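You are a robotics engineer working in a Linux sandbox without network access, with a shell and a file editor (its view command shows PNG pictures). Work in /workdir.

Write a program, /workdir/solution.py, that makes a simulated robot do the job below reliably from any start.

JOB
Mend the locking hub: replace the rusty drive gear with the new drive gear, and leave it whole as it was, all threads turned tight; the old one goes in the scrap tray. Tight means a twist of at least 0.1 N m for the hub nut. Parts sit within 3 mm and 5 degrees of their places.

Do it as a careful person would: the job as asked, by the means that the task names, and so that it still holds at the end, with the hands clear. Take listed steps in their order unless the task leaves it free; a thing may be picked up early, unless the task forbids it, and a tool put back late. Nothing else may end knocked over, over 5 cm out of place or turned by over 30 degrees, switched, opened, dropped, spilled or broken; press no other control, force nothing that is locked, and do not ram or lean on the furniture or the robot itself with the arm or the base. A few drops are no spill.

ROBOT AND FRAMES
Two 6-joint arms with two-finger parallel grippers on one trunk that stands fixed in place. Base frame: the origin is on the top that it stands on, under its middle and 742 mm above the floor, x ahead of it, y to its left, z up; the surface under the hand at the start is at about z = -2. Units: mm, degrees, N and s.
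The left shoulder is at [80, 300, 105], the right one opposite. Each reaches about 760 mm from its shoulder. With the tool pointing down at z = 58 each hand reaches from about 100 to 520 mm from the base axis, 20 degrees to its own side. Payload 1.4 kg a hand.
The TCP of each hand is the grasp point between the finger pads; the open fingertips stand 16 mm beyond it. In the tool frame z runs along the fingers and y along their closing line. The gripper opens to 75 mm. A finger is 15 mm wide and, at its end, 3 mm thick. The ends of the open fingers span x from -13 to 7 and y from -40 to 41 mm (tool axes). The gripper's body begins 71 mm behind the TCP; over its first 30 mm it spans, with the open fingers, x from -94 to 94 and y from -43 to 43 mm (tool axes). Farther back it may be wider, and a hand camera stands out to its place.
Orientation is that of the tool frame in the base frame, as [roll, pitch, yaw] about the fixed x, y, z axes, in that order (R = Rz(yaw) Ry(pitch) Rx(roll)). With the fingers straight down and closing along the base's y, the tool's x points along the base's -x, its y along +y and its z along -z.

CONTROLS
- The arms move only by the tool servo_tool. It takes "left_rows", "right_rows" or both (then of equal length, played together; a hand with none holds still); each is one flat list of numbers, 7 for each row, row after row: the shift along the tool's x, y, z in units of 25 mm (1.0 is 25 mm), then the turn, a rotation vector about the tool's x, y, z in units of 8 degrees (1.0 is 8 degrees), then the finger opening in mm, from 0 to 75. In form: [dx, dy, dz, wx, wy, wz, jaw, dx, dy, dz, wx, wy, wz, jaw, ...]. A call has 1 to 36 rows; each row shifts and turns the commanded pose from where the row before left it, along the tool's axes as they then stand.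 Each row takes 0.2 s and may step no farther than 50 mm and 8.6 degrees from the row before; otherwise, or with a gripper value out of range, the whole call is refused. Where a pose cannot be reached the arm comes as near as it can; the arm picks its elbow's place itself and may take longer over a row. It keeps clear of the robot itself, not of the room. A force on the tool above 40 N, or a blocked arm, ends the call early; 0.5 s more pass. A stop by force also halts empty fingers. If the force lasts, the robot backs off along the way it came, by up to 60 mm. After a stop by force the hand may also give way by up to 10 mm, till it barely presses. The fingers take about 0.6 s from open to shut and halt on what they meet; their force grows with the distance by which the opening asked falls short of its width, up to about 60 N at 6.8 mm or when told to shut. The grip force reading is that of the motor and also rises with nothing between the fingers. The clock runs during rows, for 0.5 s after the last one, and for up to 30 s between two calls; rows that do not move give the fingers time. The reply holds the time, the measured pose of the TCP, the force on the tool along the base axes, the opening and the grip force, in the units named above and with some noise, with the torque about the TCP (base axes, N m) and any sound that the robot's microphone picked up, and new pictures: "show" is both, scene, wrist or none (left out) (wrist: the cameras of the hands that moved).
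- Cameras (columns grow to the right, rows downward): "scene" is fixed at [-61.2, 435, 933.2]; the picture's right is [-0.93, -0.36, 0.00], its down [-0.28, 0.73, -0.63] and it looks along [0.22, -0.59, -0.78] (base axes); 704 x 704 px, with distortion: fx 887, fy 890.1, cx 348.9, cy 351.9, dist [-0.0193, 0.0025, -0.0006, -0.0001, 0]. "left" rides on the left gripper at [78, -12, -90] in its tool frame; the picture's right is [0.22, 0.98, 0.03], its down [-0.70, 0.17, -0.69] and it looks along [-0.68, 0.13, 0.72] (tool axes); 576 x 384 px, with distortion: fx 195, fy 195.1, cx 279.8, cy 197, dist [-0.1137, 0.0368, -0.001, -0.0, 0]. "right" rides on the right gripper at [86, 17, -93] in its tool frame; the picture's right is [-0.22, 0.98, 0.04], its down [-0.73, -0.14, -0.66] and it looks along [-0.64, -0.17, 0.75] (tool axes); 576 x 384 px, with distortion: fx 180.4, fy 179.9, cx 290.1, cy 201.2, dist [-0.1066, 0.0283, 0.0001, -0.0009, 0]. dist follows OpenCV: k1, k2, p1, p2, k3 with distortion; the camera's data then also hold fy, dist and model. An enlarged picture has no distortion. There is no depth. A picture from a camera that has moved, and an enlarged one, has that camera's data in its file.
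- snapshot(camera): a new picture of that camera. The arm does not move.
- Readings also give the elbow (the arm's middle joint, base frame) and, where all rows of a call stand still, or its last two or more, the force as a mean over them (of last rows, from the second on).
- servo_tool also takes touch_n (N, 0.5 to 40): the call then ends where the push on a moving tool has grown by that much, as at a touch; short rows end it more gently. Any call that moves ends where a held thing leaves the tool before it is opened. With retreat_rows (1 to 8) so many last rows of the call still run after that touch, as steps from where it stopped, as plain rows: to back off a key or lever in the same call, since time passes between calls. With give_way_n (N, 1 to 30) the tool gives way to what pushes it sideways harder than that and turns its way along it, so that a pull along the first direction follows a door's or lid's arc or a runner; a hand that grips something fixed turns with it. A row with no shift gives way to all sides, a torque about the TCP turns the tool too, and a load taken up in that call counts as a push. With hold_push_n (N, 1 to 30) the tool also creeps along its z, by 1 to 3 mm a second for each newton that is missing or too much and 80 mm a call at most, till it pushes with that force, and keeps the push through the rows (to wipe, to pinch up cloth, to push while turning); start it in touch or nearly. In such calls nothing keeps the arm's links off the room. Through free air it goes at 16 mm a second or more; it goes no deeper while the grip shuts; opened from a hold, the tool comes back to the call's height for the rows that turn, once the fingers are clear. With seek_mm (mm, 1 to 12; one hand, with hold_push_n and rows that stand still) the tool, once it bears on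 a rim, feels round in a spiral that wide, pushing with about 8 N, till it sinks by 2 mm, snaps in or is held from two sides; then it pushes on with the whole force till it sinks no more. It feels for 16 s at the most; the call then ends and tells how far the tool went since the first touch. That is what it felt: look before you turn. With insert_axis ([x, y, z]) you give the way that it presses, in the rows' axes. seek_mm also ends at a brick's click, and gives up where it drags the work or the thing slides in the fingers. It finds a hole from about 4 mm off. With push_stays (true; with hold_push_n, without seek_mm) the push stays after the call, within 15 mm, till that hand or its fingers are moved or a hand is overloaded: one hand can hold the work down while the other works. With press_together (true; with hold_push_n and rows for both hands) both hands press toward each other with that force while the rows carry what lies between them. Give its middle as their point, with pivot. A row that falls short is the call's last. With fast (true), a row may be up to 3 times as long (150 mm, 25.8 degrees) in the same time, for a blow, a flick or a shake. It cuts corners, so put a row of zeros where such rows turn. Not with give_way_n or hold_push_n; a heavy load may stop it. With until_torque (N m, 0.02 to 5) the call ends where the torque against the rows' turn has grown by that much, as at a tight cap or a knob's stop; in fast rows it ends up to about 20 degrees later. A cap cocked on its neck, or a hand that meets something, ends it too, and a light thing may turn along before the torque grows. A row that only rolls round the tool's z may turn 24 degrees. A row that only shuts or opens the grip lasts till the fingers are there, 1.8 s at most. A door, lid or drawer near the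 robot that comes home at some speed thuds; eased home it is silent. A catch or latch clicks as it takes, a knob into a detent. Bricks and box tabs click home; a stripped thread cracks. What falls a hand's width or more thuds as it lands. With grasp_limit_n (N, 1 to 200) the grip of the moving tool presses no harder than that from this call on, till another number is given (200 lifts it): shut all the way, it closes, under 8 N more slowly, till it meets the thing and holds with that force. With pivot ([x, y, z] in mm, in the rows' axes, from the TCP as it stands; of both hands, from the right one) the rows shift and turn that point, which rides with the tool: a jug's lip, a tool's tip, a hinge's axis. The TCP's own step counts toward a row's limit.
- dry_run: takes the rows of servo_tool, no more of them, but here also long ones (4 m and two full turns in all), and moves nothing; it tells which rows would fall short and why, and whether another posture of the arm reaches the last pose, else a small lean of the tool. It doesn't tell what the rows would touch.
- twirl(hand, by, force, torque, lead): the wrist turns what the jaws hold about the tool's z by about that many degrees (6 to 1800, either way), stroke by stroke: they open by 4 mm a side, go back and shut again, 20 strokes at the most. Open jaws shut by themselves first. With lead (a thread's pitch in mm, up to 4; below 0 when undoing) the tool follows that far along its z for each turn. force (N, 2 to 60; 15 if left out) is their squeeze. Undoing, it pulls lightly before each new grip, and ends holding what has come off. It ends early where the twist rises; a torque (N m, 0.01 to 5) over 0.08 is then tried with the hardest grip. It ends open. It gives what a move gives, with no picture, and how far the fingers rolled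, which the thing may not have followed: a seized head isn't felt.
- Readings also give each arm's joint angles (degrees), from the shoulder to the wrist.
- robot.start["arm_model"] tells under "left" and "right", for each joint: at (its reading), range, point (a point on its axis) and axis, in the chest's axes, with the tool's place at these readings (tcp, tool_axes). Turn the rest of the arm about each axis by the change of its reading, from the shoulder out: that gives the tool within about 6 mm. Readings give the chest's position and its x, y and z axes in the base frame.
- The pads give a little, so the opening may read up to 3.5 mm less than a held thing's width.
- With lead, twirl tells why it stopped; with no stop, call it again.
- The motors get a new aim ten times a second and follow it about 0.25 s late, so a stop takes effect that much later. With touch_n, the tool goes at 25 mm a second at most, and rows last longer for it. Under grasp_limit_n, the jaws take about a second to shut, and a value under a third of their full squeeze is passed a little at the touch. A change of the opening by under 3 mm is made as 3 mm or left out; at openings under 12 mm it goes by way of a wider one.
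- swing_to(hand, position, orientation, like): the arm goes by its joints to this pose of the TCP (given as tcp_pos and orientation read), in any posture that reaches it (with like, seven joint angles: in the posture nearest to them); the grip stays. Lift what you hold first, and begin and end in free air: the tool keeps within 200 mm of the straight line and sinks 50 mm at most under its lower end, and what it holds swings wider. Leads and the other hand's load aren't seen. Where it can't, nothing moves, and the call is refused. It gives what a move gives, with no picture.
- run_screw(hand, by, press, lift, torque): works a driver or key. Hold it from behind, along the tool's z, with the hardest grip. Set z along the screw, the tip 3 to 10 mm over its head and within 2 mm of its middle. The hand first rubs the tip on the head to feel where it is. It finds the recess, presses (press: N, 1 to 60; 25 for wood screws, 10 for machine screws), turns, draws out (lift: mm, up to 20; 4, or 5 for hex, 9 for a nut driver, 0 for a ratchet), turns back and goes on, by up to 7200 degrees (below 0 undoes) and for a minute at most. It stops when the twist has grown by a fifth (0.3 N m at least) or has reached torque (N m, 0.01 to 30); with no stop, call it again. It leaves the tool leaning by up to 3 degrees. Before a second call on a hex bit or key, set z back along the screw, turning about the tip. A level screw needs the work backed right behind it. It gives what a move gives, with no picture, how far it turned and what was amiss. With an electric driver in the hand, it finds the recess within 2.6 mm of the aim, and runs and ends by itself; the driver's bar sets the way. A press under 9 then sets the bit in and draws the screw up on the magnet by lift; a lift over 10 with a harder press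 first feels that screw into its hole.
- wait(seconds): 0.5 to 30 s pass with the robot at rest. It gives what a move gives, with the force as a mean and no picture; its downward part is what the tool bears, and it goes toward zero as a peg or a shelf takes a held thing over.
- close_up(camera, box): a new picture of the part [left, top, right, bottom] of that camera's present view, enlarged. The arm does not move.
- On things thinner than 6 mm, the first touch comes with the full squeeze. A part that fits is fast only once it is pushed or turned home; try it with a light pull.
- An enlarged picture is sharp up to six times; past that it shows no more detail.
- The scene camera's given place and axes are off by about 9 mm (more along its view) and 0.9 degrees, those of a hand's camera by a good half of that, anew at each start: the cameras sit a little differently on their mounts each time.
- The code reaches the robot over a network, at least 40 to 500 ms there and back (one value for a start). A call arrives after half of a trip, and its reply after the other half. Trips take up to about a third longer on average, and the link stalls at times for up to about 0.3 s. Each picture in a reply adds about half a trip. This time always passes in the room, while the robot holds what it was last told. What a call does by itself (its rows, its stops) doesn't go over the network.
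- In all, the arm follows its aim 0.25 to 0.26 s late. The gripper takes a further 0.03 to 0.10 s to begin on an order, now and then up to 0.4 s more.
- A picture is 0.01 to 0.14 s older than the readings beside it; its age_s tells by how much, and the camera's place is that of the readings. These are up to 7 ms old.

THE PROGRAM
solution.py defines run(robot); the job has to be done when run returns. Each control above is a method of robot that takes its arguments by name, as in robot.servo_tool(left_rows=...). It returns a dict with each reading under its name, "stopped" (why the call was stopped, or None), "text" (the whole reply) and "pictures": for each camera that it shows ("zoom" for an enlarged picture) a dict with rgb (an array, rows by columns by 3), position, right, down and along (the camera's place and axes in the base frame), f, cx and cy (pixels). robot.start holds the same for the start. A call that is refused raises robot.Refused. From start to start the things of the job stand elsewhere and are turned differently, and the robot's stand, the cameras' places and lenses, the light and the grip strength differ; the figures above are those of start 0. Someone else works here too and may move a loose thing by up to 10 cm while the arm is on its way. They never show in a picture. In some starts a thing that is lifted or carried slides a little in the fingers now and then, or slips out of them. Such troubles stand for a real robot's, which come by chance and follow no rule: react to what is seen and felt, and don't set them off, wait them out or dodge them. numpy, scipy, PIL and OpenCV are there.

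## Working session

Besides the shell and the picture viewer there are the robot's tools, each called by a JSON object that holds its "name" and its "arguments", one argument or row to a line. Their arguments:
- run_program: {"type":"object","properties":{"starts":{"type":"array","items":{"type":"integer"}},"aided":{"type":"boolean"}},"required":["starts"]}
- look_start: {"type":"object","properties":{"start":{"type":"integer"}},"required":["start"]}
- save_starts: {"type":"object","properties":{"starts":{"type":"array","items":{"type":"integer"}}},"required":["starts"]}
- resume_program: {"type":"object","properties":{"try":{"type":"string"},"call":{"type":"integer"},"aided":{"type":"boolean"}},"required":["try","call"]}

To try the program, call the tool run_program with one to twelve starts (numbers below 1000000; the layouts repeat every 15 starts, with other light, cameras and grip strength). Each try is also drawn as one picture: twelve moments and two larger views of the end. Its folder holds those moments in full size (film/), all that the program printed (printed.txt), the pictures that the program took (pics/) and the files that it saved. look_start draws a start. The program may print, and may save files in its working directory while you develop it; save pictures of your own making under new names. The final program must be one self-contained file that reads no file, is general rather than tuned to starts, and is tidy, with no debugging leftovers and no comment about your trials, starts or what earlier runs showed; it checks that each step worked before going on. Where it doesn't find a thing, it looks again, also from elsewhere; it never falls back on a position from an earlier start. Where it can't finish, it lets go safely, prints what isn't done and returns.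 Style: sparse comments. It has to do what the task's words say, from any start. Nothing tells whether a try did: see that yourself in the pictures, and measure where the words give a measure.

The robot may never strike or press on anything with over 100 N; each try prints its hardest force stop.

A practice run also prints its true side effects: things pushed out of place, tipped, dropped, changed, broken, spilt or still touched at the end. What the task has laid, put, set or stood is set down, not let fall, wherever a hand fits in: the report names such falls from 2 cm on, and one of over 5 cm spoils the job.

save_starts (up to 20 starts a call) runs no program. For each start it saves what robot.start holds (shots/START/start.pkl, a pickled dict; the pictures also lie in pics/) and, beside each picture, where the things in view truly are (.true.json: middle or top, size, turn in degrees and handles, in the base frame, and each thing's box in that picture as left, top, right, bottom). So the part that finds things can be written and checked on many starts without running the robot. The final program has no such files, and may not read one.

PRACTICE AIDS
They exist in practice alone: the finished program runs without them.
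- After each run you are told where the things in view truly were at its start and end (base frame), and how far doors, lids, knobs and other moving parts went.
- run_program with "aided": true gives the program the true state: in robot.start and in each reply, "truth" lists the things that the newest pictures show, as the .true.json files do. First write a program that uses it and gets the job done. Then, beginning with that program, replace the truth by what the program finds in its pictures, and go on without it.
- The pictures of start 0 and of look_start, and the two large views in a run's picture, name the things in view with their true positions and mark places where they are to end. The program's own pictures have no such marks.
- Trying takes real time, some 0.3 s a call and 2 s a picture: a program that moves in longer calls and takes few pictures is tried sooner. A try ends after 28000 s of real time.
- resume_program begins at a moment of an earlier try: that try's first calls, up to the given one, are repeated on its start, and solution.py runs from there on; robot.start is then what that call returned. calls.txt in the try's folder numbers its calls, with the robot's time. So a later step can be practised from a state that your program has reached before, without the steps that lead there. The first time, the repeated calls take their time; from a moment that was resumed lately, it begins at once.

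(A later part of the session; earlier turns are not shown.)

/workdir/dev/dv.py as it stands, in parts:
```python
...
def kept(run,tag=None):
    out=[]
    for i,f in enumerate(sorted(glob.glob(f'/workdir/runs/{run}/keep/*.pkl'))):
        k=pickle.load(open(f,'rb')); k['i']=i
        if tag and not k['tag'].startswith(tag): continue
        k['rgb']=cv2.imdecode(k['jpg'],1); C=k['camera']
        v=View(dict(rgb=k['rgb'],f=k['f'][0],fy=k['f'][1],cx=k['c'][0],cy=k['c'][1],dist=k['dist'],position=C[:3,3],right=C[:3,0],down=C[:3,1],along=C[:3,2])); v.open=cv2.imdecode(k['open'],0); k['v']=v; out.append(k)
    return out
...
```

```bash
cd /workdir; cat dev/src/e_eyes.py
```

```text
# ---------------------------------------------------------------- finding things

class Surveyor:
    """Finds the hub, learns from it where the hands truly are, and keeps track of the loose things."""

    SEEN = .3

    def __init__(self, robot):
        self.scene, self.arms = Camera(robot, "scene"), [Arm(robot, side) for side in ("left", "right")]
        self.bench = Bench(self.arms)
        self.hub = self.cap = self.tray = self.arm = None

    def look_outs(self, arms):
        """Takes each hand round the table, and yields it wherever it has a new view."""
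        for arm in arms:
            self.make_way(arm)
            for swing, roll in ((55, 90), (0, 90), (-55, 90), (-55, -90), (0, -90), (55, -90)):
                self.bench.go(arm, self.bench.perch(arm, swing * np.sign(arm.base[1]), roll))
                yield arm
            self.bench.withdraw(arm)

    def survey(self):
        bench = self.bench
        for arm in self.arms:
            out = bearing(arm.pose[:2, 3] - arm.base)
            arm.move(hand([*arm.base + polar(210, out), 150], out))
        taken = [(arm, arm.q, arm.look()) for arm in self.look_outs(self.arms)]
        views = [self.scene.look()] + [view for _, _, view in taken]
        self.find_hub(views)
        for arm in self.arms:
            if arm is not self.arm:
                bench.withdraw(self.arm)
                self.calibrate(arm, bench.vantages(arm, self.hub.spot(40)[:3, 3]))
                bench.withdraw(arm)
        fit = self.behold(self.scene, 15)
        if fit.share > self.SEEN:
            self.scene.mount = views[0].pose = self.hub.pose @ inv(fit.pose) @ self.scene.camera
        for arm, q, view in taken:
            view.pose = arm.pose_at(q) @ arm.mount
            keep("look", arm, view)
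        keep("look", None, views[0])
        bench.level = self.hub.spot(-1)[2, 3]
        bench.chart(sum(map(bench.votes, views)) > 0)
        return views

    # ---- the hub, and where the hands are

    def find_hub(self, views):
        bench = self.bench
        self.hub = hub = Thing(HUB, np.eye(4))
        bench.things.append(hub)
        bare = sum(map(bench.votes, views)) > 0
        for group in (views[:1], views[1:]):
            for hint in self.hints(group, hub, (200, 0), 520)[:2]:
                hub.pose = hint.pose
                bench.chart(bare)
                self.arm = arm = min(self.arms, key=lambda arm: norm(arm.base - hub.at[:2]))
                out = bearing(hub.at[:2] - arm.base)
                lean = max(0, norm(hub.at[:2] - arm.base) - 280) / 6
                above = (arm.joints_for(frame(hub.at + (0, 0, z), (*polar(lean + more, out - 90), 0)) @ hand((0, 0, 0), out + yaw))[0]
                         for z, yaw, more in ((208, 0, 15), (183, 65, 7), (183, -65, 7), (172, 0, 5)))
                if lean < 25 and self.calibrate(arm, above):
                    return
                bench.withdraw(arm)
        raise Stuck("the hub wasn't found")

    def calibrate(self, arm, postures):
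        fingers = []
        for q, jaw in zip(postures, (75, 40, 20, 60)):
            arm.jaw = jaw
            self.bench.go(arm, q)
            fingers.append(arm.finger_shot())
            fit = align(fingers, np.eye(4), [4, 3, 4, .5, .5, .5])
            arm.mount = inv(fit.pose) @ fingers[-1][0].pose
            log("fingers", fit.share, gap(np.eye(4), fit.pose))
            first = not self.arm.sightings
            fit = self.behold(arm, 8 if arm.sightings else 18, range(0, 360, 90 if first else 360))
            if fit.share > self.SEEN:
                if first:
                    self.hub.pose = frame(self.hub.at, (0, 0, bearing(fit.pose[:2, 0])))
                camera = inv(fit.pose) @ arm.camera
                camera[:3, 3] /= self.hub.size
                arm.sightings.append((arm.q, camera))
                self.refit()
            elif first:
                break
        return len(arm.sightings) > 0

    def refit(self):
        """Explains all sightings of the hub by errors of the arms and by the hub's place and size."""
        hub, count = self.hub, len(Arm.SLACK)
        placed = lambda x: (hub.pose @ frame(x[:3], (0, 0, x[3])), hub.size + x[4] / 100)

        def misses(x):
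            (pose, size), out = placed(x), [x[:5] / [30, 30, 10, 10, 8]]
            for arm, errors in zip(self.arms, x[5:].reshape(-1, count)):
                noise = np.repeat([.3, .1] if arm is self.arm else [1, .2], 3)
                out += [gap(arm.truly(q, errors) @ arm.mount, pose @ frame(C[:3, 3] * (size - 1)) @ C) / noise
                        for q, C in arm.sightings] + [errors / Arm.SLACK]
            return np.concatenate(out)

        x = least_squares(misses, np.concatenate([np.zeros(5)] + [arm.errors for arm in self.arms]), max_nfev=6).x
        hub.pose, hub.size = placed(x)
        for arm, errors in zip(self.arms, x[5:].reshape(-1, count)):
            arm.errors, arm.rest = errors, np.eye(4)
        log("refit", hub.at, hub.yaw, round(hub.size * 100, 1), norm(misses(np.r_[np.zeros(5), x[5:]])))

    def behold(self, eye, doubt=3., turns=(0,)):
        """Fits the hub to a picture of its whole and one of its top."""
        hub = self.hub
        model = hub.model(capped=not self.cap or norm(self.cap.at - self.cap.seat[:3, 3]) < 10, dial=not self.cap)

        def shot(pose, *rings):
            view = eye.zoom(apply(pose, hub.size * np.vstack([ring(r, z, 12)[:, :3] for r, z in rings])))
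            if eye is not self.scene and eye.load:
                view.cover(apply(inv(eye.mount) @ eye.hold, eye.load.hull()))
            return view, model

        shots, guesses = [shot(hub.pose, (124 + 2 * doubt, 0), (39 + 2 * doubt, 120))], [hub.pose]
        if doubt > 4:
            hints = scan(shots[0][0], scaled(hub_rough, hub.size), [hub.pose @ spin(a) for a in range(-12, 13, 4)], 4 * doubt, 4, 2)
            guesses = [hint.pose @ spin(a) for hint in hints for a in turns[:2]]
        rough = best(align(shots, guess, [doubt] * 3 + [.5 + doubt / 6] * 3, 200) for guess in guesses)
        shots.append(shot(rough.pose, (48, 112)))
        fit = best(align(shots, rough.pose @ spin(a), [1, 1, 1, .5, .5, .5]) for a in turns)
        log("behold", eye.side, rough.share, fit.share, gap(hub.pose, fit.pose))
        keep("hub", None, shots[0][0], fit=fit.pose, s=hub.size, skip=doubt < 4 and fit.share > .5)
        return fit

    def sight(self, arm):
        """Corrects what is left of the hand's error where it now stands."""
        for doubt in (3, 8):
            fit = self.behold(arm, doubt)
            if fit.share > .4:
                arm.rest = arm.rest @ inv(arm.pose) @ self.hub.pose @ inv(fit.pose) @ arm.pose
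                return
        raise Stuck("the hub isn't to be seen")

    # ---- loose things

    def hints(self, views, thing, near, reach):
        """The likeliest places of a thing on the table, by its rough outline."""
        pitch, turns = (8, range(0, 90, 10)) if thing is self.hub else (3, (0,))
        tiles = np.unique(np.round((CELLS[::5, ::5] - near) / (24 * pitch)).reshape(-1, 2), axis=0) * 24 * pitch
        tiles = np.insert(tiles[norm(tiles, axis=1) < reach] + near, 2, self.bench.level, axis=1)
        tiles = tiles[np.minimum(*(norm(tiles[:, :2] - arm.base, axis=1) for arm in self.arms)) < 520]
        rough, found = scaled(thing.kind.rough, thing.size), []
        for view in views:
            shown = (abs(view.pixels(tiles) / view.size - .5) < .6).all(1) & (norm(tiles - view.pose[:3, 3], axis=1) < 3.5 * view.pose[2, 3])
            for tile in tiles[shown]:
                found += scan(view, rough, [frame(tile, (0, 0, a)) for a in turns], 12 * pitch, pitch, 1)
        found = sorted((fit for fit in found if thing is self.hub or self.bench.room_at(fit.pose[:3, 3]) > -36), key=lambda fit: -fit.share)
        places = np.array([fit.pose[:2, 3] for fit in found])
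        return [fit for i, fit in enumerate(found[:30]) if (norm(places[:i] - places[i], axis=1) > thing.radius).all()]

    def inspect(self, eye, thing, guess, reach=10., turn=180., doubt=(1, 1, 2, .7, .7, 3)):
        """Looks closely for a thing near guess, and notes its pose if it is there."""
        view, model = eye.zoom(apply(guess, thing.hull(reach + 2))), thing.model()
        turn = min(turn, thing.kind.period / 2)
        guesses = [guess] + [hint.pose for hint in scan(view, model, [guess @ spin(a) for a in np.arange(-turn, turn + 1, 5)], reach, 1)]
        fit = best(align([(view, model)], pose, doubt, 40) for pose in guesses)
        log("inspect", thing.name, eye.side, fit.share, gap(guess, fit.pose))
        keep(thing.name, None, view, fit=fit.pose, guess=guess, s=thing.size, hub=self.hub.pose, share=fit.share)
        if fit.share > self.SEEN:
            thing.pose = fit.pose
        return fit.share > self.SEEN

    def spy(self, eye, thing, near, reach):
        return any(self.inspect(eye, thing, hint.pose) for hint in self.hints([eye.look()], thing, near, reach)[:2] if hint.share > .12)

    def search(self, thing, views=()):
        """Finds a thing that isn't where it was: first nearby, then from all round the table."""
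        bench = self.bench
        places = [hint.pose[:3, 3] for hint in self.hints(views, thing, (100, 0), 900)[:3]] if views else [thing.at]
        for place in places:
            if self.spy(self.scene, thing, place[:2], 40 if views else 220):
                return
        for place in places:
            arm = min(self.arms, key=lambda arm: norm(arm.base - place[:2]) - 100 * (arm is self.arm))
            self.make_way(arm)
            for q in bench.vantages(arm, np.r_[place[:2], bench.level]):
                bench.go(arm, q)
                if self.spy(arm, thing, place[:2], 220):
                    return
        self.make_way(None)
        for eye in chain([self.scene], self.look_outs(sorted(self.arms, key=lambda arm: arm is not self.arm))):
            if self.spy(eye, thing, (100, 0), 900):
                return
        raise Stuck(f"the {thing.name} wasn't found")

    def find_tray(self, views):
        """Notes where the tray is; if these views don't show it, looks round the table."""
        bench = self.bench
        tray = bench.tray_in(views) or bench.tray_in([eye.look() for eye in chain(self.look_outs(self.arms), [self.scene])])
        if not tray:
            raise Stuck("the scrap tray wasn't found")
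        bench.things, self.tray = [thing for thing in bench.things if thing is not self.tray] + [tray], tray
        bench.chart(bench.bare)
        log("tray", tray.at, tray.yaw, tray.shape[0, 2:4] * 2)

    def make_way(self, arm):
        for other in self.arms:
            if other is not arm:
                self.bench.withdraw(other)
```

```bash
cd /workdir; cat dev/src/f_job.py; cat dev/devrun.py; cat dev/mk
```

```text
# ---------------------------------------------------------------- the job

class Job(Surveyor):
    NUT_JAW, TIGHT = 23., .3

    def steps(self):
        return [("finding the things", self.take_stock),
                ("bringing the new gear within reach", lambda: self.bring(self.new, self.arm)),
                *((f"undoing nut {i + 1}", lambda i=i: self.remove(self.nuts[i])) for i in range(3)),
                ("taking the cap off", lambda: self.remove(self.cap)),
                ("taking the spring out", lambda: self.remove(self.spring)),
                ("putting the rusty gear in the scrap tray", self.discard),
                ("fitting the new gear", lambda: self.install(self.new)),
                ("putting the spring back", lambda: self.install(self.spring)),
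                ("putting the cap back", lambda: self.install(self.cap)),
                *((f"tightening nut {i + 1}", lambda i=i: self.fasten(self.nuts[i])) for i in range(3)),
                ("taking the hands clear", lambda: self.make_way(None))]

    def take_stock(self):
        views = self.survey()
        part = lambda kind, *where: Thing(kind, self.hub.spot(*where), self.hub.size, self.hub.spot(*where))
        self.new, self.old = part(NEW_GEAR, GEAR_SEAT), part(OLD_GEAR, GEAR_SEAT)
        self.spring, self.cap = part(SPRING, SPRING_SEAT), part(CAP, BODY_TOP)
        self.nuts = [part(NUT, THREAD_TOP, STUD_CIRCLE, a) for a in STUD_ANGLES]
        for nut in self.nuts:
            nut.pose = raised(nut.seat, nut.size * (CAP_TOP + 1 - THREAD_TOP))
        self.bench.things += [self.old, self.spring, self.cap, *self.nuts]
        self.find_tray(views)
        self.search(self.new, views)
        self.bench.things.append(self.new)
        self.bench.chart(self.bench.bare | (norm(CELLS - self.new.at[:2], axis=2) < 45))
        keep("map", None, views[0], room=self.bench.room, solids=self.bench.solids())

    # ---- picking up and putting down

    def on_hub(self, thing):
        return norm(thing.at[:2] - thing.seat[:2, 3]) < 4 and all(arm.load is not thing for arm in self.arms)

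    def rise(self, pose):
        """How far a thing has to be lifted from this pose before it may go sideways."""
        if norm(pose[:2, 3] - self.hub.at[:2]) < 60:
            return self.hub.spot(STUD_TOP + 6)[2, 3] - pose[2, 3]
        return 42.

    def best_grasp(self, arm, thing, seating=False):
        """The best way to take a thing, if need be one that also suits its seat: (worth, grasp, width)."""
        bench, options = self.bench, []
        for grasp, width, worth in thing.grasps():
            worth += bench.ease(arm, (thing.pose @ grasp)[None], width + 14, self.rise(thing.pose), [thing])[0]
            if seating and worth > -np.inf:
                worth += bench.ease(arm, thing.seats() @ grasp, width + 12, self.rise(thing.seat), [thing, *self.above(thing)]).max()
            options.append((worth, grasp, width))
        return max(options, key=lambda option: option[0])

    def above(self, thing):
        stack = [self.new, self.old, self.spring, self.cap, *self.nuts]
        return stack[stack.index(thing) + 1:]

    def pick(self, arm, thing, seating=False):
        self.make_way(arm)
        for _ in range(5):
            (worth, grasp, width), before = self.best_grasp(arm, thing, seating), thing.pose
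            if worth == -np.inf:
                raise Stuck(f"the hand can't get at the {thing.name}")
            arm.jaw = width + 14
            self.bench.travel(arm, raised(before @ grasp, self.rise(before)))
            if self.on_hub(thing):
                self.sight(arm)
            if not self.inspect(arm, thing, before, 3 if self.on_hub(thing) else 14):
                self.search(thing)
            elif norm(thing.at - before[:3, 3]) < 15 and abs(gap(before, thing.pose)[5]) < 12:
                break
        else:
            raise Stuck(f"the {thing.name} isn't where it seems to be")
        upright = lambda: frame(thing.at, (0, 0, thing.yaw))
        arm.settle(raised(upright() @ grasp, thing.height - thing.kind.high + 4), 1)
        self.inspect(arm, thing, thing.pose, 4, 5)
        goal = upright() @ grasp
        arm.settle(goal, 1)
        arm.grip(0, thing.kind.force)
        log("picked", thing.name, arm.opening, width)
        if abs(arm.opening - width) > 3:
            arm.grip(width + 14)
            raise Stuck(f"the fingers missed the {thing.name}")
        self.lift(arm, thing, goal)

    def lift(self, arm, thing, tool):
        arm.load, arm.hold, arm.width = thing, inv(tool) @ thing.pose, arm.opening
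        rise = self.rise(thing.pose)
        arm.move(raised(tool, rise), pace=6)
        arm.settle(raised(tool, rise), 3)
        self.check_hold(arm)

    def check_hold(self, arm):
        thing = arm.load
        if not any(self.inspect(arm, thing, arm.pose @ arm.hold, *doubt) for doubt in
                   ((3, 5, (1, 1, 1.5, 1.5, 1.5, 2)), (10, 20, (2, 2, 5, 8, 8, 4)))):
            raise Stuck(f"the {thing.name} isn't seen in the fingers")
        arm.hold = inv(arm.pose) @ thing.pose

    def lower(self, arm, goal, beyond):
        """Goes down to goal and on until something bears the hand; returns how far above goal that is."""
        aim = height = arm.pose[2, 3] - goal[2, 3]
        while height - aim < 5.5 and height > -beyond:
            aim -= 4.5
            arm.press(raised(goal, aim))
            height = arm.pose[2, 3] - goal[2, 3]
        log("lowered", height)
        return height

    def set_down(self, arm, pose):
        """Stands the held thing at a pose that the hand is over."""
        thing, goal = arm.load, pose @ inv(arm.hold)
        arm.move(raised(goal, 8), pace=10)
        height = self.lower(arm, goal, 10)
        arm.relax()
        if abs(height) > 8:
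            self.bench.chart(self.bench.bare & (norm(CELLS - pose[:2, 3], axis=2) > thing.radius + 10))
            raise Stuck(f"the {thing.name} found no level ground")
        arm.let_go()
        arm.move(raised(arm.pose, 42), pace=10)
        self.inspect(arm, thing, thing.pose, 6, 15)

    def placings(self, arm, spots, z, receiver=None):
        """Level poses of the held thing at these spots, and how well the hands fit at each."""
        thing, tool = arm.load, inv(arm.hold)
        poses = np.array([frame([*spot, z], (0, 0, bearing(spot - arm.base) + turn - heading(tool)))
                          for spot in spots for turn in (-80, -40, 0, 40, 80)])
        worth = self.bench.ease(arm, poses @ tool, arm.opening + 16, 42)
        if receiver:
            worth += np.max([self.bench.ease(receiver, poses @ grasp, width + 14, 50) for grasp, width, _ in thing.grasps()[::2]], 0)
        return poses, worth

    def free_spot(self, arm, receiver):
        bench, thing, spots = self.bench, arm.load, CELLS[::3, ::3].reshape(-1, 2)
        room = np.minimum(bench.room_at(spots), beside(spots, bench.solids()).min(1)) - thing.radius
        reach = np.max([abs(norm(spots - user.base, axis=1) - 250) for user in (arm, receiver or arm)], 0)
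        merit = np.minimum(room, 14 if receiver else 45) - .1 * reach - .03 * norm(spots - self.hub.at[:2], axis=1)
        chosen = [i for i in np.argsort(-merit) if room[i] > (7 if receiver else 12) and reach[i] < 195][:60]
        if chosen:
            poses, worth = self.placings(arm, spots[chosen], bench.level, receiver)
            if worth.max() > -np.inf:
                return poses[np.argmax(worth + np.repeat(merit[chosen], 5))]
        raise Stuck(f"there is no room to put the {thing.name} down")

    def park(self, arm, receiver=None):
        """Puts the held thing on the bare table, where the receiver can take it if there is one."""
        bench, thing = self.bench, arm.load
        for _ in range(4):
            pose = self.free_spot(arm, receiver)
            bench.travel(arm, raised(pose @ inv(arm.hold), 42))
            view = arm.look()
            view.cover(apply(inv(arm.mount) @ arm.hold, thing.hull(3)))
            taken = cv2.morphologyEx((bench.votes(view) < 0).astype(np.uint8), cv2.MORPH_OPEN, np.ones((7, 7))) > 0
            taken &= norm(CELLS - pose[:2, 3], axis=2) < thing.radius + 8
            log("park", thing.name, pose[:2, 3], taken.sum())
            keep("park", arm, view, spot=pose)
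            if taken.sum() < 6:
                break
            bench.chart(bench.bare & ~taken)
        self.set_down(arm, pose)

    def bring(self, thing, arm):
        """Moves a thing to another place on the table if this hand can't take it where it is."""
        carrier = next((other for other in self.arms if other.load), None)
        if carrier is arm or not carrier and self.best_grasp(arm, thing, thing is not self.old)[0] > -np.inf:
            return
        if not carrier:
            carrier = max(self.arms, key=lambda other: self.best_grasp(other, thing)[0])
            self.pick(carrier, thing)
        self.park(carrier, arm)
        self.make_way(arm)

    # ---- taking the hub apart

    def remove(self, thing):
        arm = self.arm
        if thing.kind is NUT and self.on_hub(thing):
            self.unscrew(thing)
        elif arm.load is not thing:
            self.pick(arm, thing)
        self.park(arm)

    def tray_spot(self, arm):
        gear, floor = self.old, self.tray.solids()[:1]
        spots = CELLS[::3, ::3].reshape(-1, 2)
        room = -beside(spots, floor)[:, 0] - gear.radius
        poses, worth = self.placings(arm, spots[room > 12], floor[0, 5])
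        worth += np.repeat(np.minimum(room[room > 12], 30), 5)
        return poses[np.argmax(worth)] if worth.max() > -np.inf else None

    def discard(self):
        gear = self.old
        arm = next((arm for arm in self.arms if arm.load), self.arm)
        if not arm.load:
            self.pick(arm, gear)
        if self.tray_spot(arm) is None:
            arm = next(other for other in self.arms if other is not arm)
            self.bring(gear, arm)
            self.pick(arm, gear)
        for _ in range(4):
            pose, before = self.tray_spot(arm), self.tray.at
            if pose is None:
                raise Stuck("the scrap tray is out of reach")
            for q in self.bench.vantages(arm, before)[:1]:
                self.bench.go(arm, q)
            view = arm.look()
            view.cover(apply(inv(arm.mount) @ arm.hold, gear.hull(3)))
            keep("tray", arm, view)
            self.find_tray([view])
            if norm(self.tray.at - before) < 12:
                break
        pose = self.tray_spot(arm)
        self.bench.travel(arm, raised(pose @ inv(arm.hold), 42))
        self.set_down(arm, pose)

    # ---- putting it together

    def install(self, thing):
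        arm = self.arm
        self.bring(thing, arm)
        if arm.load is not thing:
            self.pick(arm, thing, seating=True)
        rise = self.rise(thing.seat)
        worth = self.bench.ease(arm, thing.seats() @ inv(arm.hold), arm.opening + 10, rise)
        if worth.max() == -np.inf:
            self.park(arm)
            raise Stuck(f"the {thing.name} sits askew in the fingers")
        seat = thing.seats()[np.argmax(worth)]
        self.bench.travel(arm, raised(seat @ inv(arm.hold), rise))
        entry = self.hub.spot(thing.kind.entry)[2, 3] - seat[2, 3]
        for above in (5, 2.5, 1.5):
            self.sight(arm)
            self.check_hold(arm)
            log("over seat", gap(seat, thing.pose), truth_of(thing.name, self.hub))
            arm.settle(raised(seat @ inv(arm.hold), entry + above), .5)
        if not self.sink(arm, seat):
            raise Stuck(f"the {thing.name} doesn't go home")
        arm.let_go(10)
        arm.move(raised(arm.pose, min(rise, 25)), pace=8)
        self.sight(arm)
        self.inspect(arm, thing, seat, 2, 5)
        log("seated", gap(seat, thing.pose), truth_of(thing.name, self.hub))
        arm.move(raised(seat @ inv(arm.hold), rise), pace=12)

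    def sink(self, arm, seat):
        """Lowers the held thing onto its seat, wriggling it wherever it sticks."""
        thing, tool = arm.load, inv(arm.hold)
        for force, width in ((4, 2), (5, 3.5), (10, 2), (20, 2), (0, 0)):
            height = self.lower(arm, seat @ tool, 4)
            if height < 1.5 or not force:
                break
            swell = np.sin(np.linspace(0, np.pi, 34))
            arm.press(*(seat @ frame([*polar(width * s, 45 * i), height - force], (0, 0, 100 / max(thing.radius, 20) * s * np.sin(i / 2))) @ tool
                        for i, s in enumerate(swell)), pace=6)
        arm.relax()
        return abs(height) < 2.5

    # ---- nuts

    def on_nut(self, nut, yaw, high):
        return hand(nut.at + (0, 0, TIP + high), yaw)

    def plan_stroke(self, nut, way):
        """How high to take a nut, at which heading, and to which heading it can be turned."""
        arm, strokes = self.arm, []
        out = bearing(nut.at[:2] - arm.base)
        turns = way * np.arange(-180, 181, 4)
        yaws = out + wrap(nut.yaw - out, 60) + turns
        for high in (4, 5, 6, 7):
            q, fine = arm.joints_for([self.on_nut(nut, yaw, high) for yaw in yaws], spare=4)
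            shut, wide = (self.bench.clearance(arm, q, jaw, [nut]) for jaw in (15 * nut.size, self.NUT_JAW))
            for i in np.flatnonzero(fine & (wide > 2) & (turns % 60 == 0)):
                run = np.cumprod((fine & (shut > 2.6))[i:]) * (wide[i:] > 2)
                last = i + np.flatnonzero(np.r_[1, run[1:]])[-1]
                strokes.append((min(last - i, 50) - 3 * high, high, yaws[i], yaws[last]))
        if not strokes or max(strokes)[2] == max(strokes)[3]:
            raise Stuck("there is no room to turn a nut")
        return max(strokes)[1:]

    def swivel(self, nut, yaw, high, hop=0., turn=8., **options):
        """Turns the hand about a nut to this heading and height, by way of a hop."""
        arm = self.arm
        out = bearing(nut.at[:2] - arm.base)
        start, low = out + wrap(heading(arm.pose) - out), arm.pose[2, 3] - nut.at[2] - TIP
        shares = np.linspace(0, 1, int(max(abs(yaw - start) / turn, abs(high - low) / 4)) + 2)[1:]
        heights = low + shares * (high - low) + hop * np.minimum(1, 4 * np.minimum(shares, 1 - shares))
        poses = [self.on_nut(nut, start + t * (yaw - start), z) for t, z in zip(shares, heights)]
        return arm.follow(arm.joints_for(poses)[0], fast=turn > 8.4, **options)

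    def gauge(self, nut, doubt=.7):
        """Notes the height and turn of a nut on its stud and returns that height in the hub's measure."""
        if not self.inspect(self.arm, nut, nut.pose, 1, 30, (.4, .4, doubt, .3, .3, 4)):
            raise Stuck("a nut isn't on its stud")
        nut.pose = frame([*nut.seat[:2, 3], nut.at[2]], (0, 0, nut.yaw))
        return (nut.at[2] - self.hub.at[2]) / nut.size

    def reach_nut(self, nut, way):
        arm = self.arm
        arm.jaw = self.NUT_JAW
        self.bench.travel(arm, self.on_nut(nut, self.plan_stroke(nut, way)[1], self.rise(nut.pose) + 4))
        self.sight(arm)
        return self.gauge(nut, 1.5)

    def take_nut(self, nut, way, force):
        """Grips a nut by its flats at the start of a stroke; returns the fingers' height and the stroke's ends."""
        arm = self.arm
        high, start, end = self.plan_stroke(nut, way)
        self.swivel(nut, start, high, hop=5, turn=13)
        height = self.gauge(nut)
        start += wrap(nut.yaw - start, 60)
        if not arm.joints_for(self.on_nut(nut, start, high), spare=.5)[1]:
            start += 60 * way
        arm.settle(self.on_nut(nut, start, high), 1.3)
        arm.grip(0, force)
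        log("stroke", height, high, start, end, arm.opening, truth_of("nut", self.hub, nut.at))
        return height, high, start, end

    def unscrew(self, nut):
        arm = self.arm
        self.reach_nut(nut, 1)
        for _ in range(60):
            height, high, start, end = self.take_nut(nut, 1, NUT.force)
            nut.pose = frame(nut.at + (0, 0, nut.size * PITCH * (end - start) / 360), (0, 0, end))
            self.swivel(nut, end, high + 5, turn=10)
            here = self.on_nut(nut, end, high)
            if arm.pose[2, 3] > here[2, 3] + 2.5:
                arm.press(raised(here, 9))
                if arm.pose[2, 3] > here[2, 3] + 6:
                    nut.seat = raised(nut.pose, -.3)
                    return self.lift(arm, nut, here)
                arm.relax()
            arm.grip(self.NUT_JAW)
        raise Stuck("a nut doesn't come off")

    def fasten(self, nut):
        arm = self.arm
        if not self.on_hub(nut):
            self.install(nut)
        self.reach_nut(nut, -1)
        for _ in range(60):
            height, high, start, end = self.take_nut(nut, -1, 15)
            climb = PITCH * (end - start) / 360
            push = 3 if height > THREAD_TOP - 1 else 0
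            near = height + climb < CAP_TOP + 1
            stopped = self.swivel(nut, end, high + climb * nut.size - push, turn=4 if near else 10, until_torque=.12)
            turned = (heading(arm.pose) - start - 30) % -360 + 30
            nut.pose = frame(nut.at + (0, 0, nut.size * PITCH * turned / 360), (0, 0, start + turned))
            arm.grip(self.NUT_JAW)
            if stopped and self.cinch(nut):
                return arm.move(raised(arm.pose, self.rise(nut.pose)), pace=8)
        raise Stuck("a nut doesn't run down")

    def cinch(self, nut):
        """Turns a nut on in small steps; tells whether it bore the full twist down on the cap."""
        arm = self.arm
        height, high, start, end = self.take_nut(nut, -1, 200)
        arm.relax()
        aim = heading(arm.pose)
        for _ in range(30):
            aim -= np.clip((self.TIGHT + .1 - arm.torque[2]) / .19, .5, 2)
            arm.press(self.on_nut(nut, aim, high))
            if arm.torque[2] > self.TIGHT:
                break
        twist = arm.torque[2]
        log("cinched", twist, height, truth_of("nut", self.hub, nut.at))
        nut.pose = frame(nut.at, (0, 0, heading(arm.pose)))
        arm.relax()
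        arm.grip(self.NUT_JAW)
        return twist > self.TIGHT and height < CAP_TOP + 1.2

    # ---- the whole

    def back_off(self):
        """Lifts each hand straight up and out of whatever it was doing."""
        for arm in self.arms:
            if not arm.load:
                arm.grip(max(arm.jaw, arm.opening + 8))
            top = self.hub.spot(STUD_TOP + 10)[2, 3] if self.hub else 130
            foot = arm.load.at[2] if arm.load else arm.pose[2, 3] - TIP
            poses = [raised(arm.pose, dz) for dz in np.arange(0, max(top - foot, 1), 4)]
            arm.move(poses[max(0, np.cumprod(arm.joints_for(poses)[1]).sum() - 1)], pace=8)

    def attempt(self, action, tries=4):
        for left in reversed(range(tries)):
            try:
                return action()
            except Stuck as trouble:
                log("TROUBLE", trouble, traceback.format_exc().count("\n"), [f.name for f in traceback.extract_tb(trouble.__traceback__)][2:])
                if not left:
                    raise
                self.back_off()
def run(robot):
    global SPY
    SPY=Spy(robot); first=0
    if FROM: job=restore(f'{FROM[0]}/state{FROM[1]}.pkl'); first=FROM[1]
    else: job=Job(SPY)
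    try:
        for i,(what,f) in enumerate(job.steps()):
            if i<first: continue
            checkpoint(job,i)
            if i>=UPTO: break
            job.attempt(f,3)
        else: checkpoint(job,i+1)
        if 'extra' in globals(): extra(job)
    except Exception:
        log(traceback.format_exc()); print(what,traceback.format_exc()[-200:])
#!/bin/bash
# mk FROM UPTO extra...
cd /workdir/dev; (cat src/*.py devlog.py; echo "FROM=$1; UPTO=$2"; cat devrun.py "${@:3}") > ../solution.py; python3 -m py_compile ../solution.py; rm -rf ../__pycache__; date
```

```bash
cd /workdir; cat dev/devlog.py dev/dv.py dev/sk.py dev/ed.py; ls runs/016_start0 | head -30; cat runs/016_start0/printed.txt | tail -20
```

```text
import os, pickle, sys, time, traceback
np.set_printoptions(precision=2, suppress=True, linewidth=200, legacy='1.25')
_LOG = open('log.txt', 'w', buffering=1)
def log(*a): print(*[round(float(x),2) if isinstance(x,(float,np.floating)) else x for x in a], file=_LOG)
class Spy:
    def __init__(s, robot):
        s.r = robot; s.start = robot.start; s.Refused = robot.Refused; s.n = 0; s.last = robot.start; s.truth = robot.start.get('truth')
    def __getattr__(s, name):
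        def call(**k):
            o = getattr(s.r, name)(**k); s.n += 1
            s.truth = o.get('truth', s.truth)
            if 'time_s' in o and 'left_tcp_pos' in o:
                s.last = o
                h = k.get('hand') or ('left' if 'left_rows' in k else 'right')
                extra = [l for l in o['text'].split('\n') if not l.startswith(('time_s', 'left_', 'right_', 'chest')) and 'joints allow' not in l and 'stops so far' not in l]
                opts = ' '.join(f'{a[:6]}={b}' for a, b in k.items() if not a.endswith('rows'))
                f = lambda v: ','.join(str(x) for x in v)
                log(f"   #{s.n} {name[:2]} {h[0]} {len(k.get(h+'_rows',[]))//7} {opts} t={o['time_s']:.0f} p={f(o[h+'_tcp_pos'])} o={f(o[h+'_orientation'])} F={f(o[h+'_contact_force'])} T={f(o[h+'_torque'])} j={o[h+'_opening']} g={o[h+'_grasp_force']}", *(['!!', o['stopped'] or '', *extra] if extra or o['stopped'] else []))
            return o
        return call
def truth_of(name, hub, near=None):
    name = {'new gear': 'new drive', 'rusty gear': 'rusty', 'cap': 'hub cap'}.get(name, name)
    T = [t for t in SPY.truth or [] if name in t['name'] and 'centre' in t]
    if not T: return ''
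    t = min(T, key=lambda t: norm(np.array(t['centre']) - (near if near is not None else hub.at + (0, 0, 200))))
    return 'T', t['centre'], t['yaw'], t['tilt']
_K = [0]
os.makedirs('keep', exist_ok=True)
def keep(tag, arm, v, skip=False, **k):
    if skip: return
    d = dict(tag=tag, call=SPY.n, jpg=cv2.imencode('.jpg', v.rgb, [1, 96, cv2.IMWRITE_JPEG_SAMPLING_FACTOR, cv2.IMWRITE_JPEG_SAMPLING_FACTOR_444])[1], f=v.f, c=v.c, dist=v.dist, open=cv2.imencode('.png', v.open)[1], camera=v.pose, pose=arm.pose if arm else None, jaw=arm.opening if arm else 0, truth=SPY.truth, **k)
    pickle.dump(d, open(f'keep/{_K[0]:03d}.pkl', 'wb')); _K[0] += 1
class _P(pickle.Pickler):
    def persistent_id(s, o):
        if isinstance(o, Spy): return 'SPY'
        if isinstance(o, (Kind, type)) or callable(o):
            for n, g in globals().items():
                if g is o and (isinstance(o, Kind) or n in ('Kind','Fit') or getattr(o, '__module__', '') == __name__): return n
class _U(pickle.Unpickler):
    def persistent_load(s, n): return globals()[n]
def checkpoint(job, i):
    _P(open(f'state{i}.pkl', 'wb')).dump((SPY.n, job)); log('=== step', i, 'begins after call', SPY.n, 'cpu', round(time.process_time()))
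def restore(path):
    SPY.n, job = _U(open('/workdir/runs/' + path, 'rb')).load(); return job
import os,pickle,glob,json,sys,time
os.environ.setdefault('OMP_NUM_THREADS','1');os.environ.setdefault('OPENBLAS_NUM_THREADS','1')
for _f in sorted(glob.glob(os.path.dirname(os.path.abspath(__file__))+'/src/*.py')): exec(compile(open(_f).read(),_f,'exec'))
np.set_printoptions(precision=2,suppress=True,linewidth=170)
def pose_r(r,h):
    T=frame(r[h+'_tcp_pos']); T[:3,:3]=Rotation.from_euler('xyz',r[h+'_orientation'],degrees=True).as_matrix(); return T
def draw(v,uvs,k=1.5,crop=None,cols=((0,255,0),(255,0,255),(255,255,0)),gain=1,txt=None):
    im=cv2.resize(np.clip(v.rgb[...,::-1]*float(gain),0,255).astype(np.uint8),None,fx=k,fy=k,interpolation=cv2.INTER_CUBIC if k>=1 else cv2.INTER_AREA)
    for uv,col in zip(uvs,cols):
        for p in uv:
            if abs(p).max()<3000: cv2.circle(im,tuple(int(x) for x in np.round(((p+.5)*k-.5)*16)),16 if k>1 else 10,col,-1,cv2.LINE_AA,4)
    if crop is not None: im=np.ascontiguousarray(im[int(crop[1]*k):int(crop[3]*k),int(crop[0]*k):int(crop[2]*k)])
    if txt: cv2.putText(im,txt,(4,16),0,.5,(0,255,255),1,cv2.LINE_AA)
    return im
def uv_of(shot,T):
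    v,c,m=shot; M=inv(c)@T; uv=v.normals(M,m(inv(M)[:3,3]))[0]; return uv[v.shows(uv)]
def tile(ims,cols,out='t.png'):
    H=max(i.shape[0] for i in ims);W=max(i.shape[1] for i in ims); m=np.zeros((-(-len(ims)//cols)*H,cols*W,3),np.uint8)
    for k,i in enumerate(ims):
        r,c=divmod(k,cols); m[r*H:r*H+i.shape[0],c*W:c*W+i.shape[1]]=i
    cv2.imwrite('/workdir/dev/'+out,m)
def truth_hub(tr):
    nuts=np.array([t['centre'] for t in tr if t['name']=='hub nut']); cap=[t for t in tr if t['name']=='hub cap'][0]
    s=np.mean(np.array(cap['size'])/[84,77,68]); z=[t for t in tr if t['name']=='scrap tray'][0]['foot_top_z'][0]
    return frame([*nuts.mean(0)[:2],z],[0,0,cap['yaw']+90]),s
def bundle(groups,G,names,prior=.5,rounds=5,sig=(2,1.5,1,.7,.6),verbose=True):
    """groups: list of dict(shots=[(view,cam,modelfn(G,eye))],T,guess,doubt). Shape derivative by nearest-sample matching."""
    from scipy.spatial import cKDTree
    for it in range(rounds):
        sg=sig[min(it,len(sig)-1)]; data=[]
        for g in groups:
            Js=[];Jg=[];off=[];val=[]
            for v,c,m in g['shots']:
                M=inv(c)@g['T']; eye=inv(M)[:3,3]; E0=m(G,eye); uv,n=v.normals(M,E0); ok=v.shows(uv)
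                if ok.sum()<2: continue
                E=E0[ok];uv=uv[ok];n=n[ok]
                pl,wo=v.edges(uv,n,E[:,7].astype(int),10); off.append(pl[:,20]); val.append(wo[:,20]*E[:,6])
                Js.append(np.stack([((v.project(apply(M@step(d),E[:,:3]))-uv)*n).sum(1) for d in 1e-3*np.eye(6)],1)*1e3)
                cols=[]
                for k in names:
                    E1=m({**G,k:G[k]+1e-4},eye)
                    P=E1[ok,:3] if len(E1)==len(E0) else E1[cKDTree(E1[:,:3]).query(E[:,:3])[1],:3]
                    dd=((v.project(apply(M,P))-uv)*n).sum(1)*1e4; cols.append(np.where(abs(dd)<100,dd,0))
                Jg.append(np.stack(cols,1))
            data.append([np.concatenate(a) for a in(Js,Jg,off,val)])
        y=np.zeros(len(names)); xs=[np.zeros(6) for g in groups]
        for inner in range(25):
            A=np.eye(len(names))/prior**2; b=np.zeros(len(names)); keep=[]
            for g,(J,Jg,off,val),x in zip(groups,data,xs):
                w=val/(1+((off-J@x-Jg@y)/sg)**2)**2/sg**2; D=np.array(g['doubt'],float)**-2
                Pm=inv(J.T*w@J+np.diag(D)); C=Jg.T*w@J; r=J.T*w@off+D*gap(g['T'],g['guess'])
                A+=Jg.T*w@Jg-C@Pm@C.T; b+=Jg.T*w@off-C@Pm@r; keep.append((Pm,C,r))
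            y=np.linalg.solve(A,b); xs=[Pm@(r-C.T@y) for Pm,C,r in keep]
        for k,d in zip(names,y): G[k]=float(G[k]+d)
        sh=[]
        for g,x,(J,Jg,off,val) in zip(groups,xs,data):
            g['T']=g['T']@step(x); sh.append(np.mean(np.exp(-.5*((off-J@x-Jg@y)/.8)**2)*(val>0)))
        if verbose: print('round',it,'share',np.round(np.mean(sh),3),'max step',np.round(abs(y).max(),2))
    print({k:round(G[k],2) for k in names}); return np.sqrt(np.diag(inv(A)))
def kept(run,tag=None):
    out=[]
    for i,f in enumerate(sorted(glob.glob(f'/workdir/runs/{run}/keep/*.pkl'))):
        k=pickle.load(open(f,'rb')); k['i']=i
        if tag and not k['tag'].startswith(tag): continue
        k['rgb']=cv2.imdecode(k['jpg'],1); C=k['camera']
        v=View(dict(rgb=k['rgb'],f=k['f'][0],fy=k['f'][1],cx=k['c'][0],cy=k['c'][1],dist=k['dist'],position=C[:3,3],right=C[:3,0],down=C[:3,1],along=C[:3,2])); v.open=cv2.imdecode(k['open'],0); k['v']=v; out.append(k)
    return out
def uv_of(shot,T):
    v,m=shot[0],shot[-1]; M=inv(v.pose if len(shot)==2 else shot[1])@T; uv=v.normals(M,m(inv(M)[:3,3]))[0]; return uv[v.shows(uv)]
def state(run,i):
    class U(pickle.Unpickler):
        def persistent_load(s,n): return globals().get(n)
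    return U(open(f'/workdir/runs/{run}/state{i}.pkl','rb')).load()[1]
log=keep=lambda *a,**k:None
from dv import *
K=kept(sys.argv[1]); sel=sys.argv[4] if len(sys.argv)>4 else ''
K=[K[i] for i in eval(sel)] if sel[:1] in('[','(') or sel.startswith('range') else [k for k in K if k['tag'].startswith(tuple(sel.split(',')))]
sc=float(sys.argv[3]); ims=[]
for d in K:
    im=d['rgb'][...,::-1]; k=sc*384/im.shape[0]; im=cv2.resize(im,None,fx=k,fy=k,interpolation=cv2.INTER_AREA if k<1 else cv2.INTER_CUBIC); cv2.putText(im,f"{d['i']} #{d['call']} {d['tag']}",(4,16),0,.5,(0,255,255),1,cv2.LINE_AA); ims.append(im)
tile(ims,int(sys.argv[2]))
import glob
def sub(a,b,n=1):
    hits=[p for p in sorted(glob.glob('/workdir/dev/src/*.py')) if a in open(p).read()]
    assert len(hits)==1,(len(hits),a[:70])
    s=open(hits[0]).read(); assert n==0 or s.count(a)==n,(s.count(a),a[:70]); open(hits[0],'w').write(s.replace(a,b))
def span(a,b,new):
    hits=[p for p in sorted(glob.glob('/workdir/dev/src/*.py')) if a in open(p).read()]
    assert len(hits)==1,(len(hits),a[:70])
    s=open(hits[0]).read(); i=s.index(a); j=s.index(b,i+1) if b else len(s); open(hits[0],'w').write(s[:i]+new+s[j:])
calls.txt
film
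film.png
keep
log.txt
pics
printed.txt
solution.py
state0.pkl
state1.pkl
state2.pkl
state3.pkl
state4.pkl
state5.pkl
state6.pkl
state7.pkl
state8.pkl
fitting the new gear ld(arm)
    ~~~~~~~~~~~~~~~^^^^^
  File "solution.py", line 1231, in check_hold
    raise Stuck(f"the {thing.name} isn't seen in the fingers")
<run_path>.Stuck: the new gear isn't seen in the fingers
```

```bash
cd /workdir; awk '/=== step 7/,0' runs/016_start0/log.txt | cut -c1-200 | head -90
```

```text
=== step 7 begins after call 359 cpu 42
   #360 se r 22  t=726 p=177.6,-169.2,143.5 o=179.9,-2.2,177.9 F=-0.3,0.1,0.5 T=-0.03,0.01,0.03 j=58.2 g=0.0
behold right 0.85 0.84 [-0.6   0.15  0.22  0.07  0.09  0.02]
inspect rusty gear right 0.47 [ 0.92 -0.1  -2.3  -0.01  0.68  0.01]
   #364 se r 7  t=729 p=177.4,-168.6,93.9 o=179.9,-2.1,178.0 F=-0.6,-0.2,0.5 T=-0.04,0.02,0.0 j=58.2 g=0.1
   #365 se r 2  t=730 p=177.0,-168.5,92.2 o=179.9,-2.1,178.0 F=0.2,0.3,1.2 T=0.0,0.01,0.02 j=58.2 g=0.1
inspect rusty gear right 0.32 [ 0.15  0.53  0.13 -0.3  -0.09 -0.25]
   #367 se r 3  t=732 p=177.3,-167.6,78.8 o=179.8,-2.0,178.1 F=1.0,-1.0,0.3 T=-0.01,0.04,0.0 j=58.2 g=0.0
   #368 se r 2  t=733 p=176.5,-167.8,77.3 o=-180.0,-2.2,177.7 F=-0.2,-1.1,0.2 T=-0.04,0.03,0.02 j=58.2 g=0.1
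   #369 se r 1 grasp_=200 t=735 p=176.4,-167.4,77.0 o=179.9,-2.3,177.7 F=0.4,-0.9,2.3 T=-0.06,-0.06,-0.03 j=43.3 g=59.7
picked rusty gear 43.3 43.87
   #370 se r 12  t=738 p=178.3,-167.6,142.3 o=179.7,-2.1,177.7 F=-0.7,0.3,-2.9 T=0.02,-0.02,0.0 j=43.3 g=59.6
inspect rusty gear right 0.38 [-0.17 -0.38  0.33 -0.07 -0.19  0.46]
   #372 se r 16  t=743 p=341.3,-375.5,193.4 o=175.8,10.7,147.2 F=0.0,0.2,-1.7 T=0.02,0.02,-0.04 j=43.3 g=59.9
tray [ 245.19 -418.86    1.28] 80.54 [138.1  157.17]
   #374 se r 9  t=747 p=256.7,-432.1,68.2 o=178.3,-1.0,148.5 F=0.6,-0.2,-0.9 T=0.02,0.02,-0.04 j=43.3 g=60.2 !!  heard: thud
   #375 se r 5  t=748 p=254.9,-432.1,31.9 o=178.3,-1.7,148.8 F=0.0,-0.2,-0.4 T=0.02,0.03,-0.01 j=43.3 g=59.4
   #376 se r 4  t=750 p=254.9,-432.8,27.0 o=178.3,-1.7,148.8 F=0.1,0.2,-0.3 T=-0.01,0.03,-0.02 j=43.3 g=59.6
   #377 se r 3  t=751 p=254.6,-432.3,25.0 o=178.3,-1.7,148.8 F=0.1,0.4,3.4 T=-0.07,-0.02,0.0 j=43.3 g=60.2
   #378 se r 3  t=752 p=254.6,-432.4,24.8 o=178.3,-1.6,148.8 F=0.4,-0.9,6.8 T=-0.13,0.01,0.0 j=43.3 g=59.9
lowered 0.39
   #379 se r 2  t=754 p=254.6,-431.6,25.3 o=178.3,-1.9,148.9 F=-1.3,1.7,-0.1 T=-0.03,-0.03,0.0 j=43.3 g=59.8
   #380 se r 1 grasp_=200 t=755 p=254.9,-431.4,25.3 o=178.3,-1.8,149.0 F=-1.7,0.6,-0.1 T=0.0,-0.01,0.0 j=55.3 g=0.0
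   #381 se r 6  t=756 p=256.4,-432.8,66.5 o=178.1,-2.3,148.8 F=-0.5,2.0,-1.2 T=0.02,0.01,-0.02 j=55.3 g=0.1
inspect rusty gear right 0.56 [-0.16 -0.86 -0.72 -0.41 -0.78 -0.06]
=== step 8 begins after call 382 cpu 46
   #383 se r 28  t=764 p=134.1,-16.1,64.9 o=178.1,-1.3,-131.1 F=-0.1,0.6,1.2 T=-0.01,-0.04,-0.01 j=58.3 g=0.1
inspect new gear right 0.63 [ 0.78  5.28  1.95  0.08 -0.51 -0.31]
   #385 se r 4  t=766 p=135.2,-10.2,41.1 o=178.9,-1.9,-131.6 F=-0.3,-0.3,0.3 T=-0.01,0.03,0.05 j=58.3 g=0.1
   #386 se r 2  t=768 p=135.5,-11.0,37.0 o=179.4,-2.1,-131.6 F=-0.1,-0.8,0.9 T=0.0,0.04,0.01 j=58.3 g=0.1
   #387 se r 2  t=769 p=135.6,-9.8,36.7 o=179.3,-1.9,-131.6 F=0.3,0.6,0.1 T=0.01,-0.02,0.02 j=58.3 g=0.0
inspect new gear right 0.47 [-1.62  0.33 -0.19 -0.04 -0.01  0.24]
   #389 se r 3  t=770 p=133.4,-9.6,25.0 o=179.4,-1.6,-131.1 F=0.3,0.0,-0.1 T=-0.01,0.03,0.0 j=58.3 g=0.1
   #390 se r 2  t=772 p=134.4,-9.3,22.5 o=179.4,-1.9,-131.3 F=-0.9,0.3,-0.5 T=-0.03,0.01,0.0 j=58.3 g=0.0
   #391 se r 1 grasp_=200 t=773 p=134.1,-9.6,22.1 o=179.5,-2.0,-131.4 F=0.0,-0.7,-0.6 T=-0.01,0.0,-0.03 j=43.4 g=59.7
picked new gear 43.4 43.87
   #392 se r 8  t=776 p=135.3,-9.2,63.3 o=179.6,-2.0,-131.4 F=-0.3,0.5,-2.1 T=0.04,-0.02,-0.01 j=43.4 g=59.6
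inspect new gear right 0.36 [-0.03 -0.18  1.08  0.47  0.01 -0.32]
   #394 se r 12  t=780 p=178.8,-169.5,140.7 o=-179.3,-3.2,178.0 F=-0.5,0.7,-0.4 T=0.0,-0.02,0.01 j=43.4 g=60.4
behold right 0.89 0.89 [-0.01 -0.05 -0.11  0.02  0.04 -0.15]
inspect new gear right 0.24 [ 0.09  0.15 -0.12  0.23 -0.12  0.25]
inspect new gear right 0.25 [ 0.18  0.1  -0.17  0.11 -0.16 -0.  ]
TROUBLE the new gear isn't seen in the fingers 12 ['install', 'check_hold']
   #399 se l 1 grasp_=200 t=782 p=241.7,382.2,206.0 o=-178.8,14.5,-154.8 F=0.8,-0.7,0.3 T=-0.04,0.0,0.03 j=28.0 g=0.0
   #400 se l 2  t=784 p=241.7,382.2,206.0 o=-178.8,14.5,-154.8 F=0.0,-0.1,-0.1 T=0.03,0.0,0.0 j=28.0 g=0.1
   #401 se r 2  t=785 p=179.8,-168.9,145.5 o=-179.2,-3.2,178.1 F=1.1,0.8,-1.0 T=-0.02,-0.02,-0.03 j=43.4 g=59.9
   #402 se r 3  t=786 p=179.0,-167.5,141.4 o=-179.2,-3.2,178.1 F=2.0,0.6,-0.3 T=-0.01,-0.02,-0.01 j=43.4 g=60.0
behold right 0.89 0.89 [-0.62  0.34  0.11 -0.03 -0.06  0.32]
inspect new gear right 0.25 [ 0.05  0.07 -0.05  0.14 -0.07  0.25]
inspect new gear right 0.24 [ 0.19  0.14 -0.2   0.17 -0.15  0.07]
TROUBLE the new gear isn't seen in the fingers 12 ['install', 'check_hold']
   #407 se l 1 grasp_=200 t=788 p=241.7,382.2,206.0 o=-178.8,14.5,-154.9 F=1.3,0.7,0.1 T=-0.02,-0.03,-0.02 j=36.0 g=0.0
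   #408 se l 2  t=790 p=241.7,382.2,206.0 o=-178.8,14.5,-154.9 F=0.4,0.1,0.0 T=0.03,0.01,0.0 j=36.0 g=0.1
   #409 se r 2  t=791 p=179.0,-167.5,141.4 o=-179.2,-3.2,178.1 F=1.7,0.7,0.1 T=0.01,0.03,0.01 j=43.4 g=59.4
   #410 se r 3  t=792 p=176.4,-168.1,140.5 o=-179.4,-3.0,178.2 F=1.3,0.6,-0.6 T=0.03,-0.01,0.02 j=43.4 g=60.0
behold right 0.88 0.88 [-0.12 -0.05  0.01  0.01  0.04 -0.03]
inspect new gear right 0.25 [ 0.07  0.15 -0.1   0.26 -0.11  0.19]
inspect new gear right 0.23 [ 0.18  0.09 -0.15  0.05 -0.2  -0.02]
TROUBLE the new gear isn't seen in the fingers 12 ['install', 'check_hold']
Traceback (most recent call last):
  File "solution.py", line 1581, in run
    job.attempt(f,3)
    ~~~~~~~~~~~^^^^^
  File "solution.py", line 1520, in attempt
    return action()
  File "solution.py", line 1146, in <lambda>
    ("fitting the new gear", lambda: self.install(self.new)),
                                     ~~~~~~~~~~~~^^^^^^^^^^
  File "solution.py", line 1367, in install
    self.check_hold(arm)
    ~~~~~~~~~~~~~~~^^^^^
  File "solution.py", line 1231, in check_hold
    raise Stuck(f"the {thing.name} isn't seen in the fingers")
<run_path>.Stuck: the new gear isn't seen in the fingers
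```

```bash
cd /workdir/dev; python3 - <<'E'
from dv import *
K=kept('016_start0')
print([(k['i'],k['tag'],k['call']) for k in K if k['call']>355])
E
python3 sk.py 016_start0 3 1.1 "rusty,tray"
```

```text
[(75, 'spring', 359), (76, 'rusty gear', 363), (77, 'rusty gear', 366), (78, 'rusty gear', 371), (79, 'tray', 373), (80, 'rusty gear', 382), (81, 'new gear', 384), (82, 'new gear', 388), (83, 'new gear', 393), (84, 'new gear', 397), (85, 'new gear', 398), (86, 'new gear', 405), (87, 'new gear', 406), (88, 'new gear', 413), (89, 'new gear', 414)]
```

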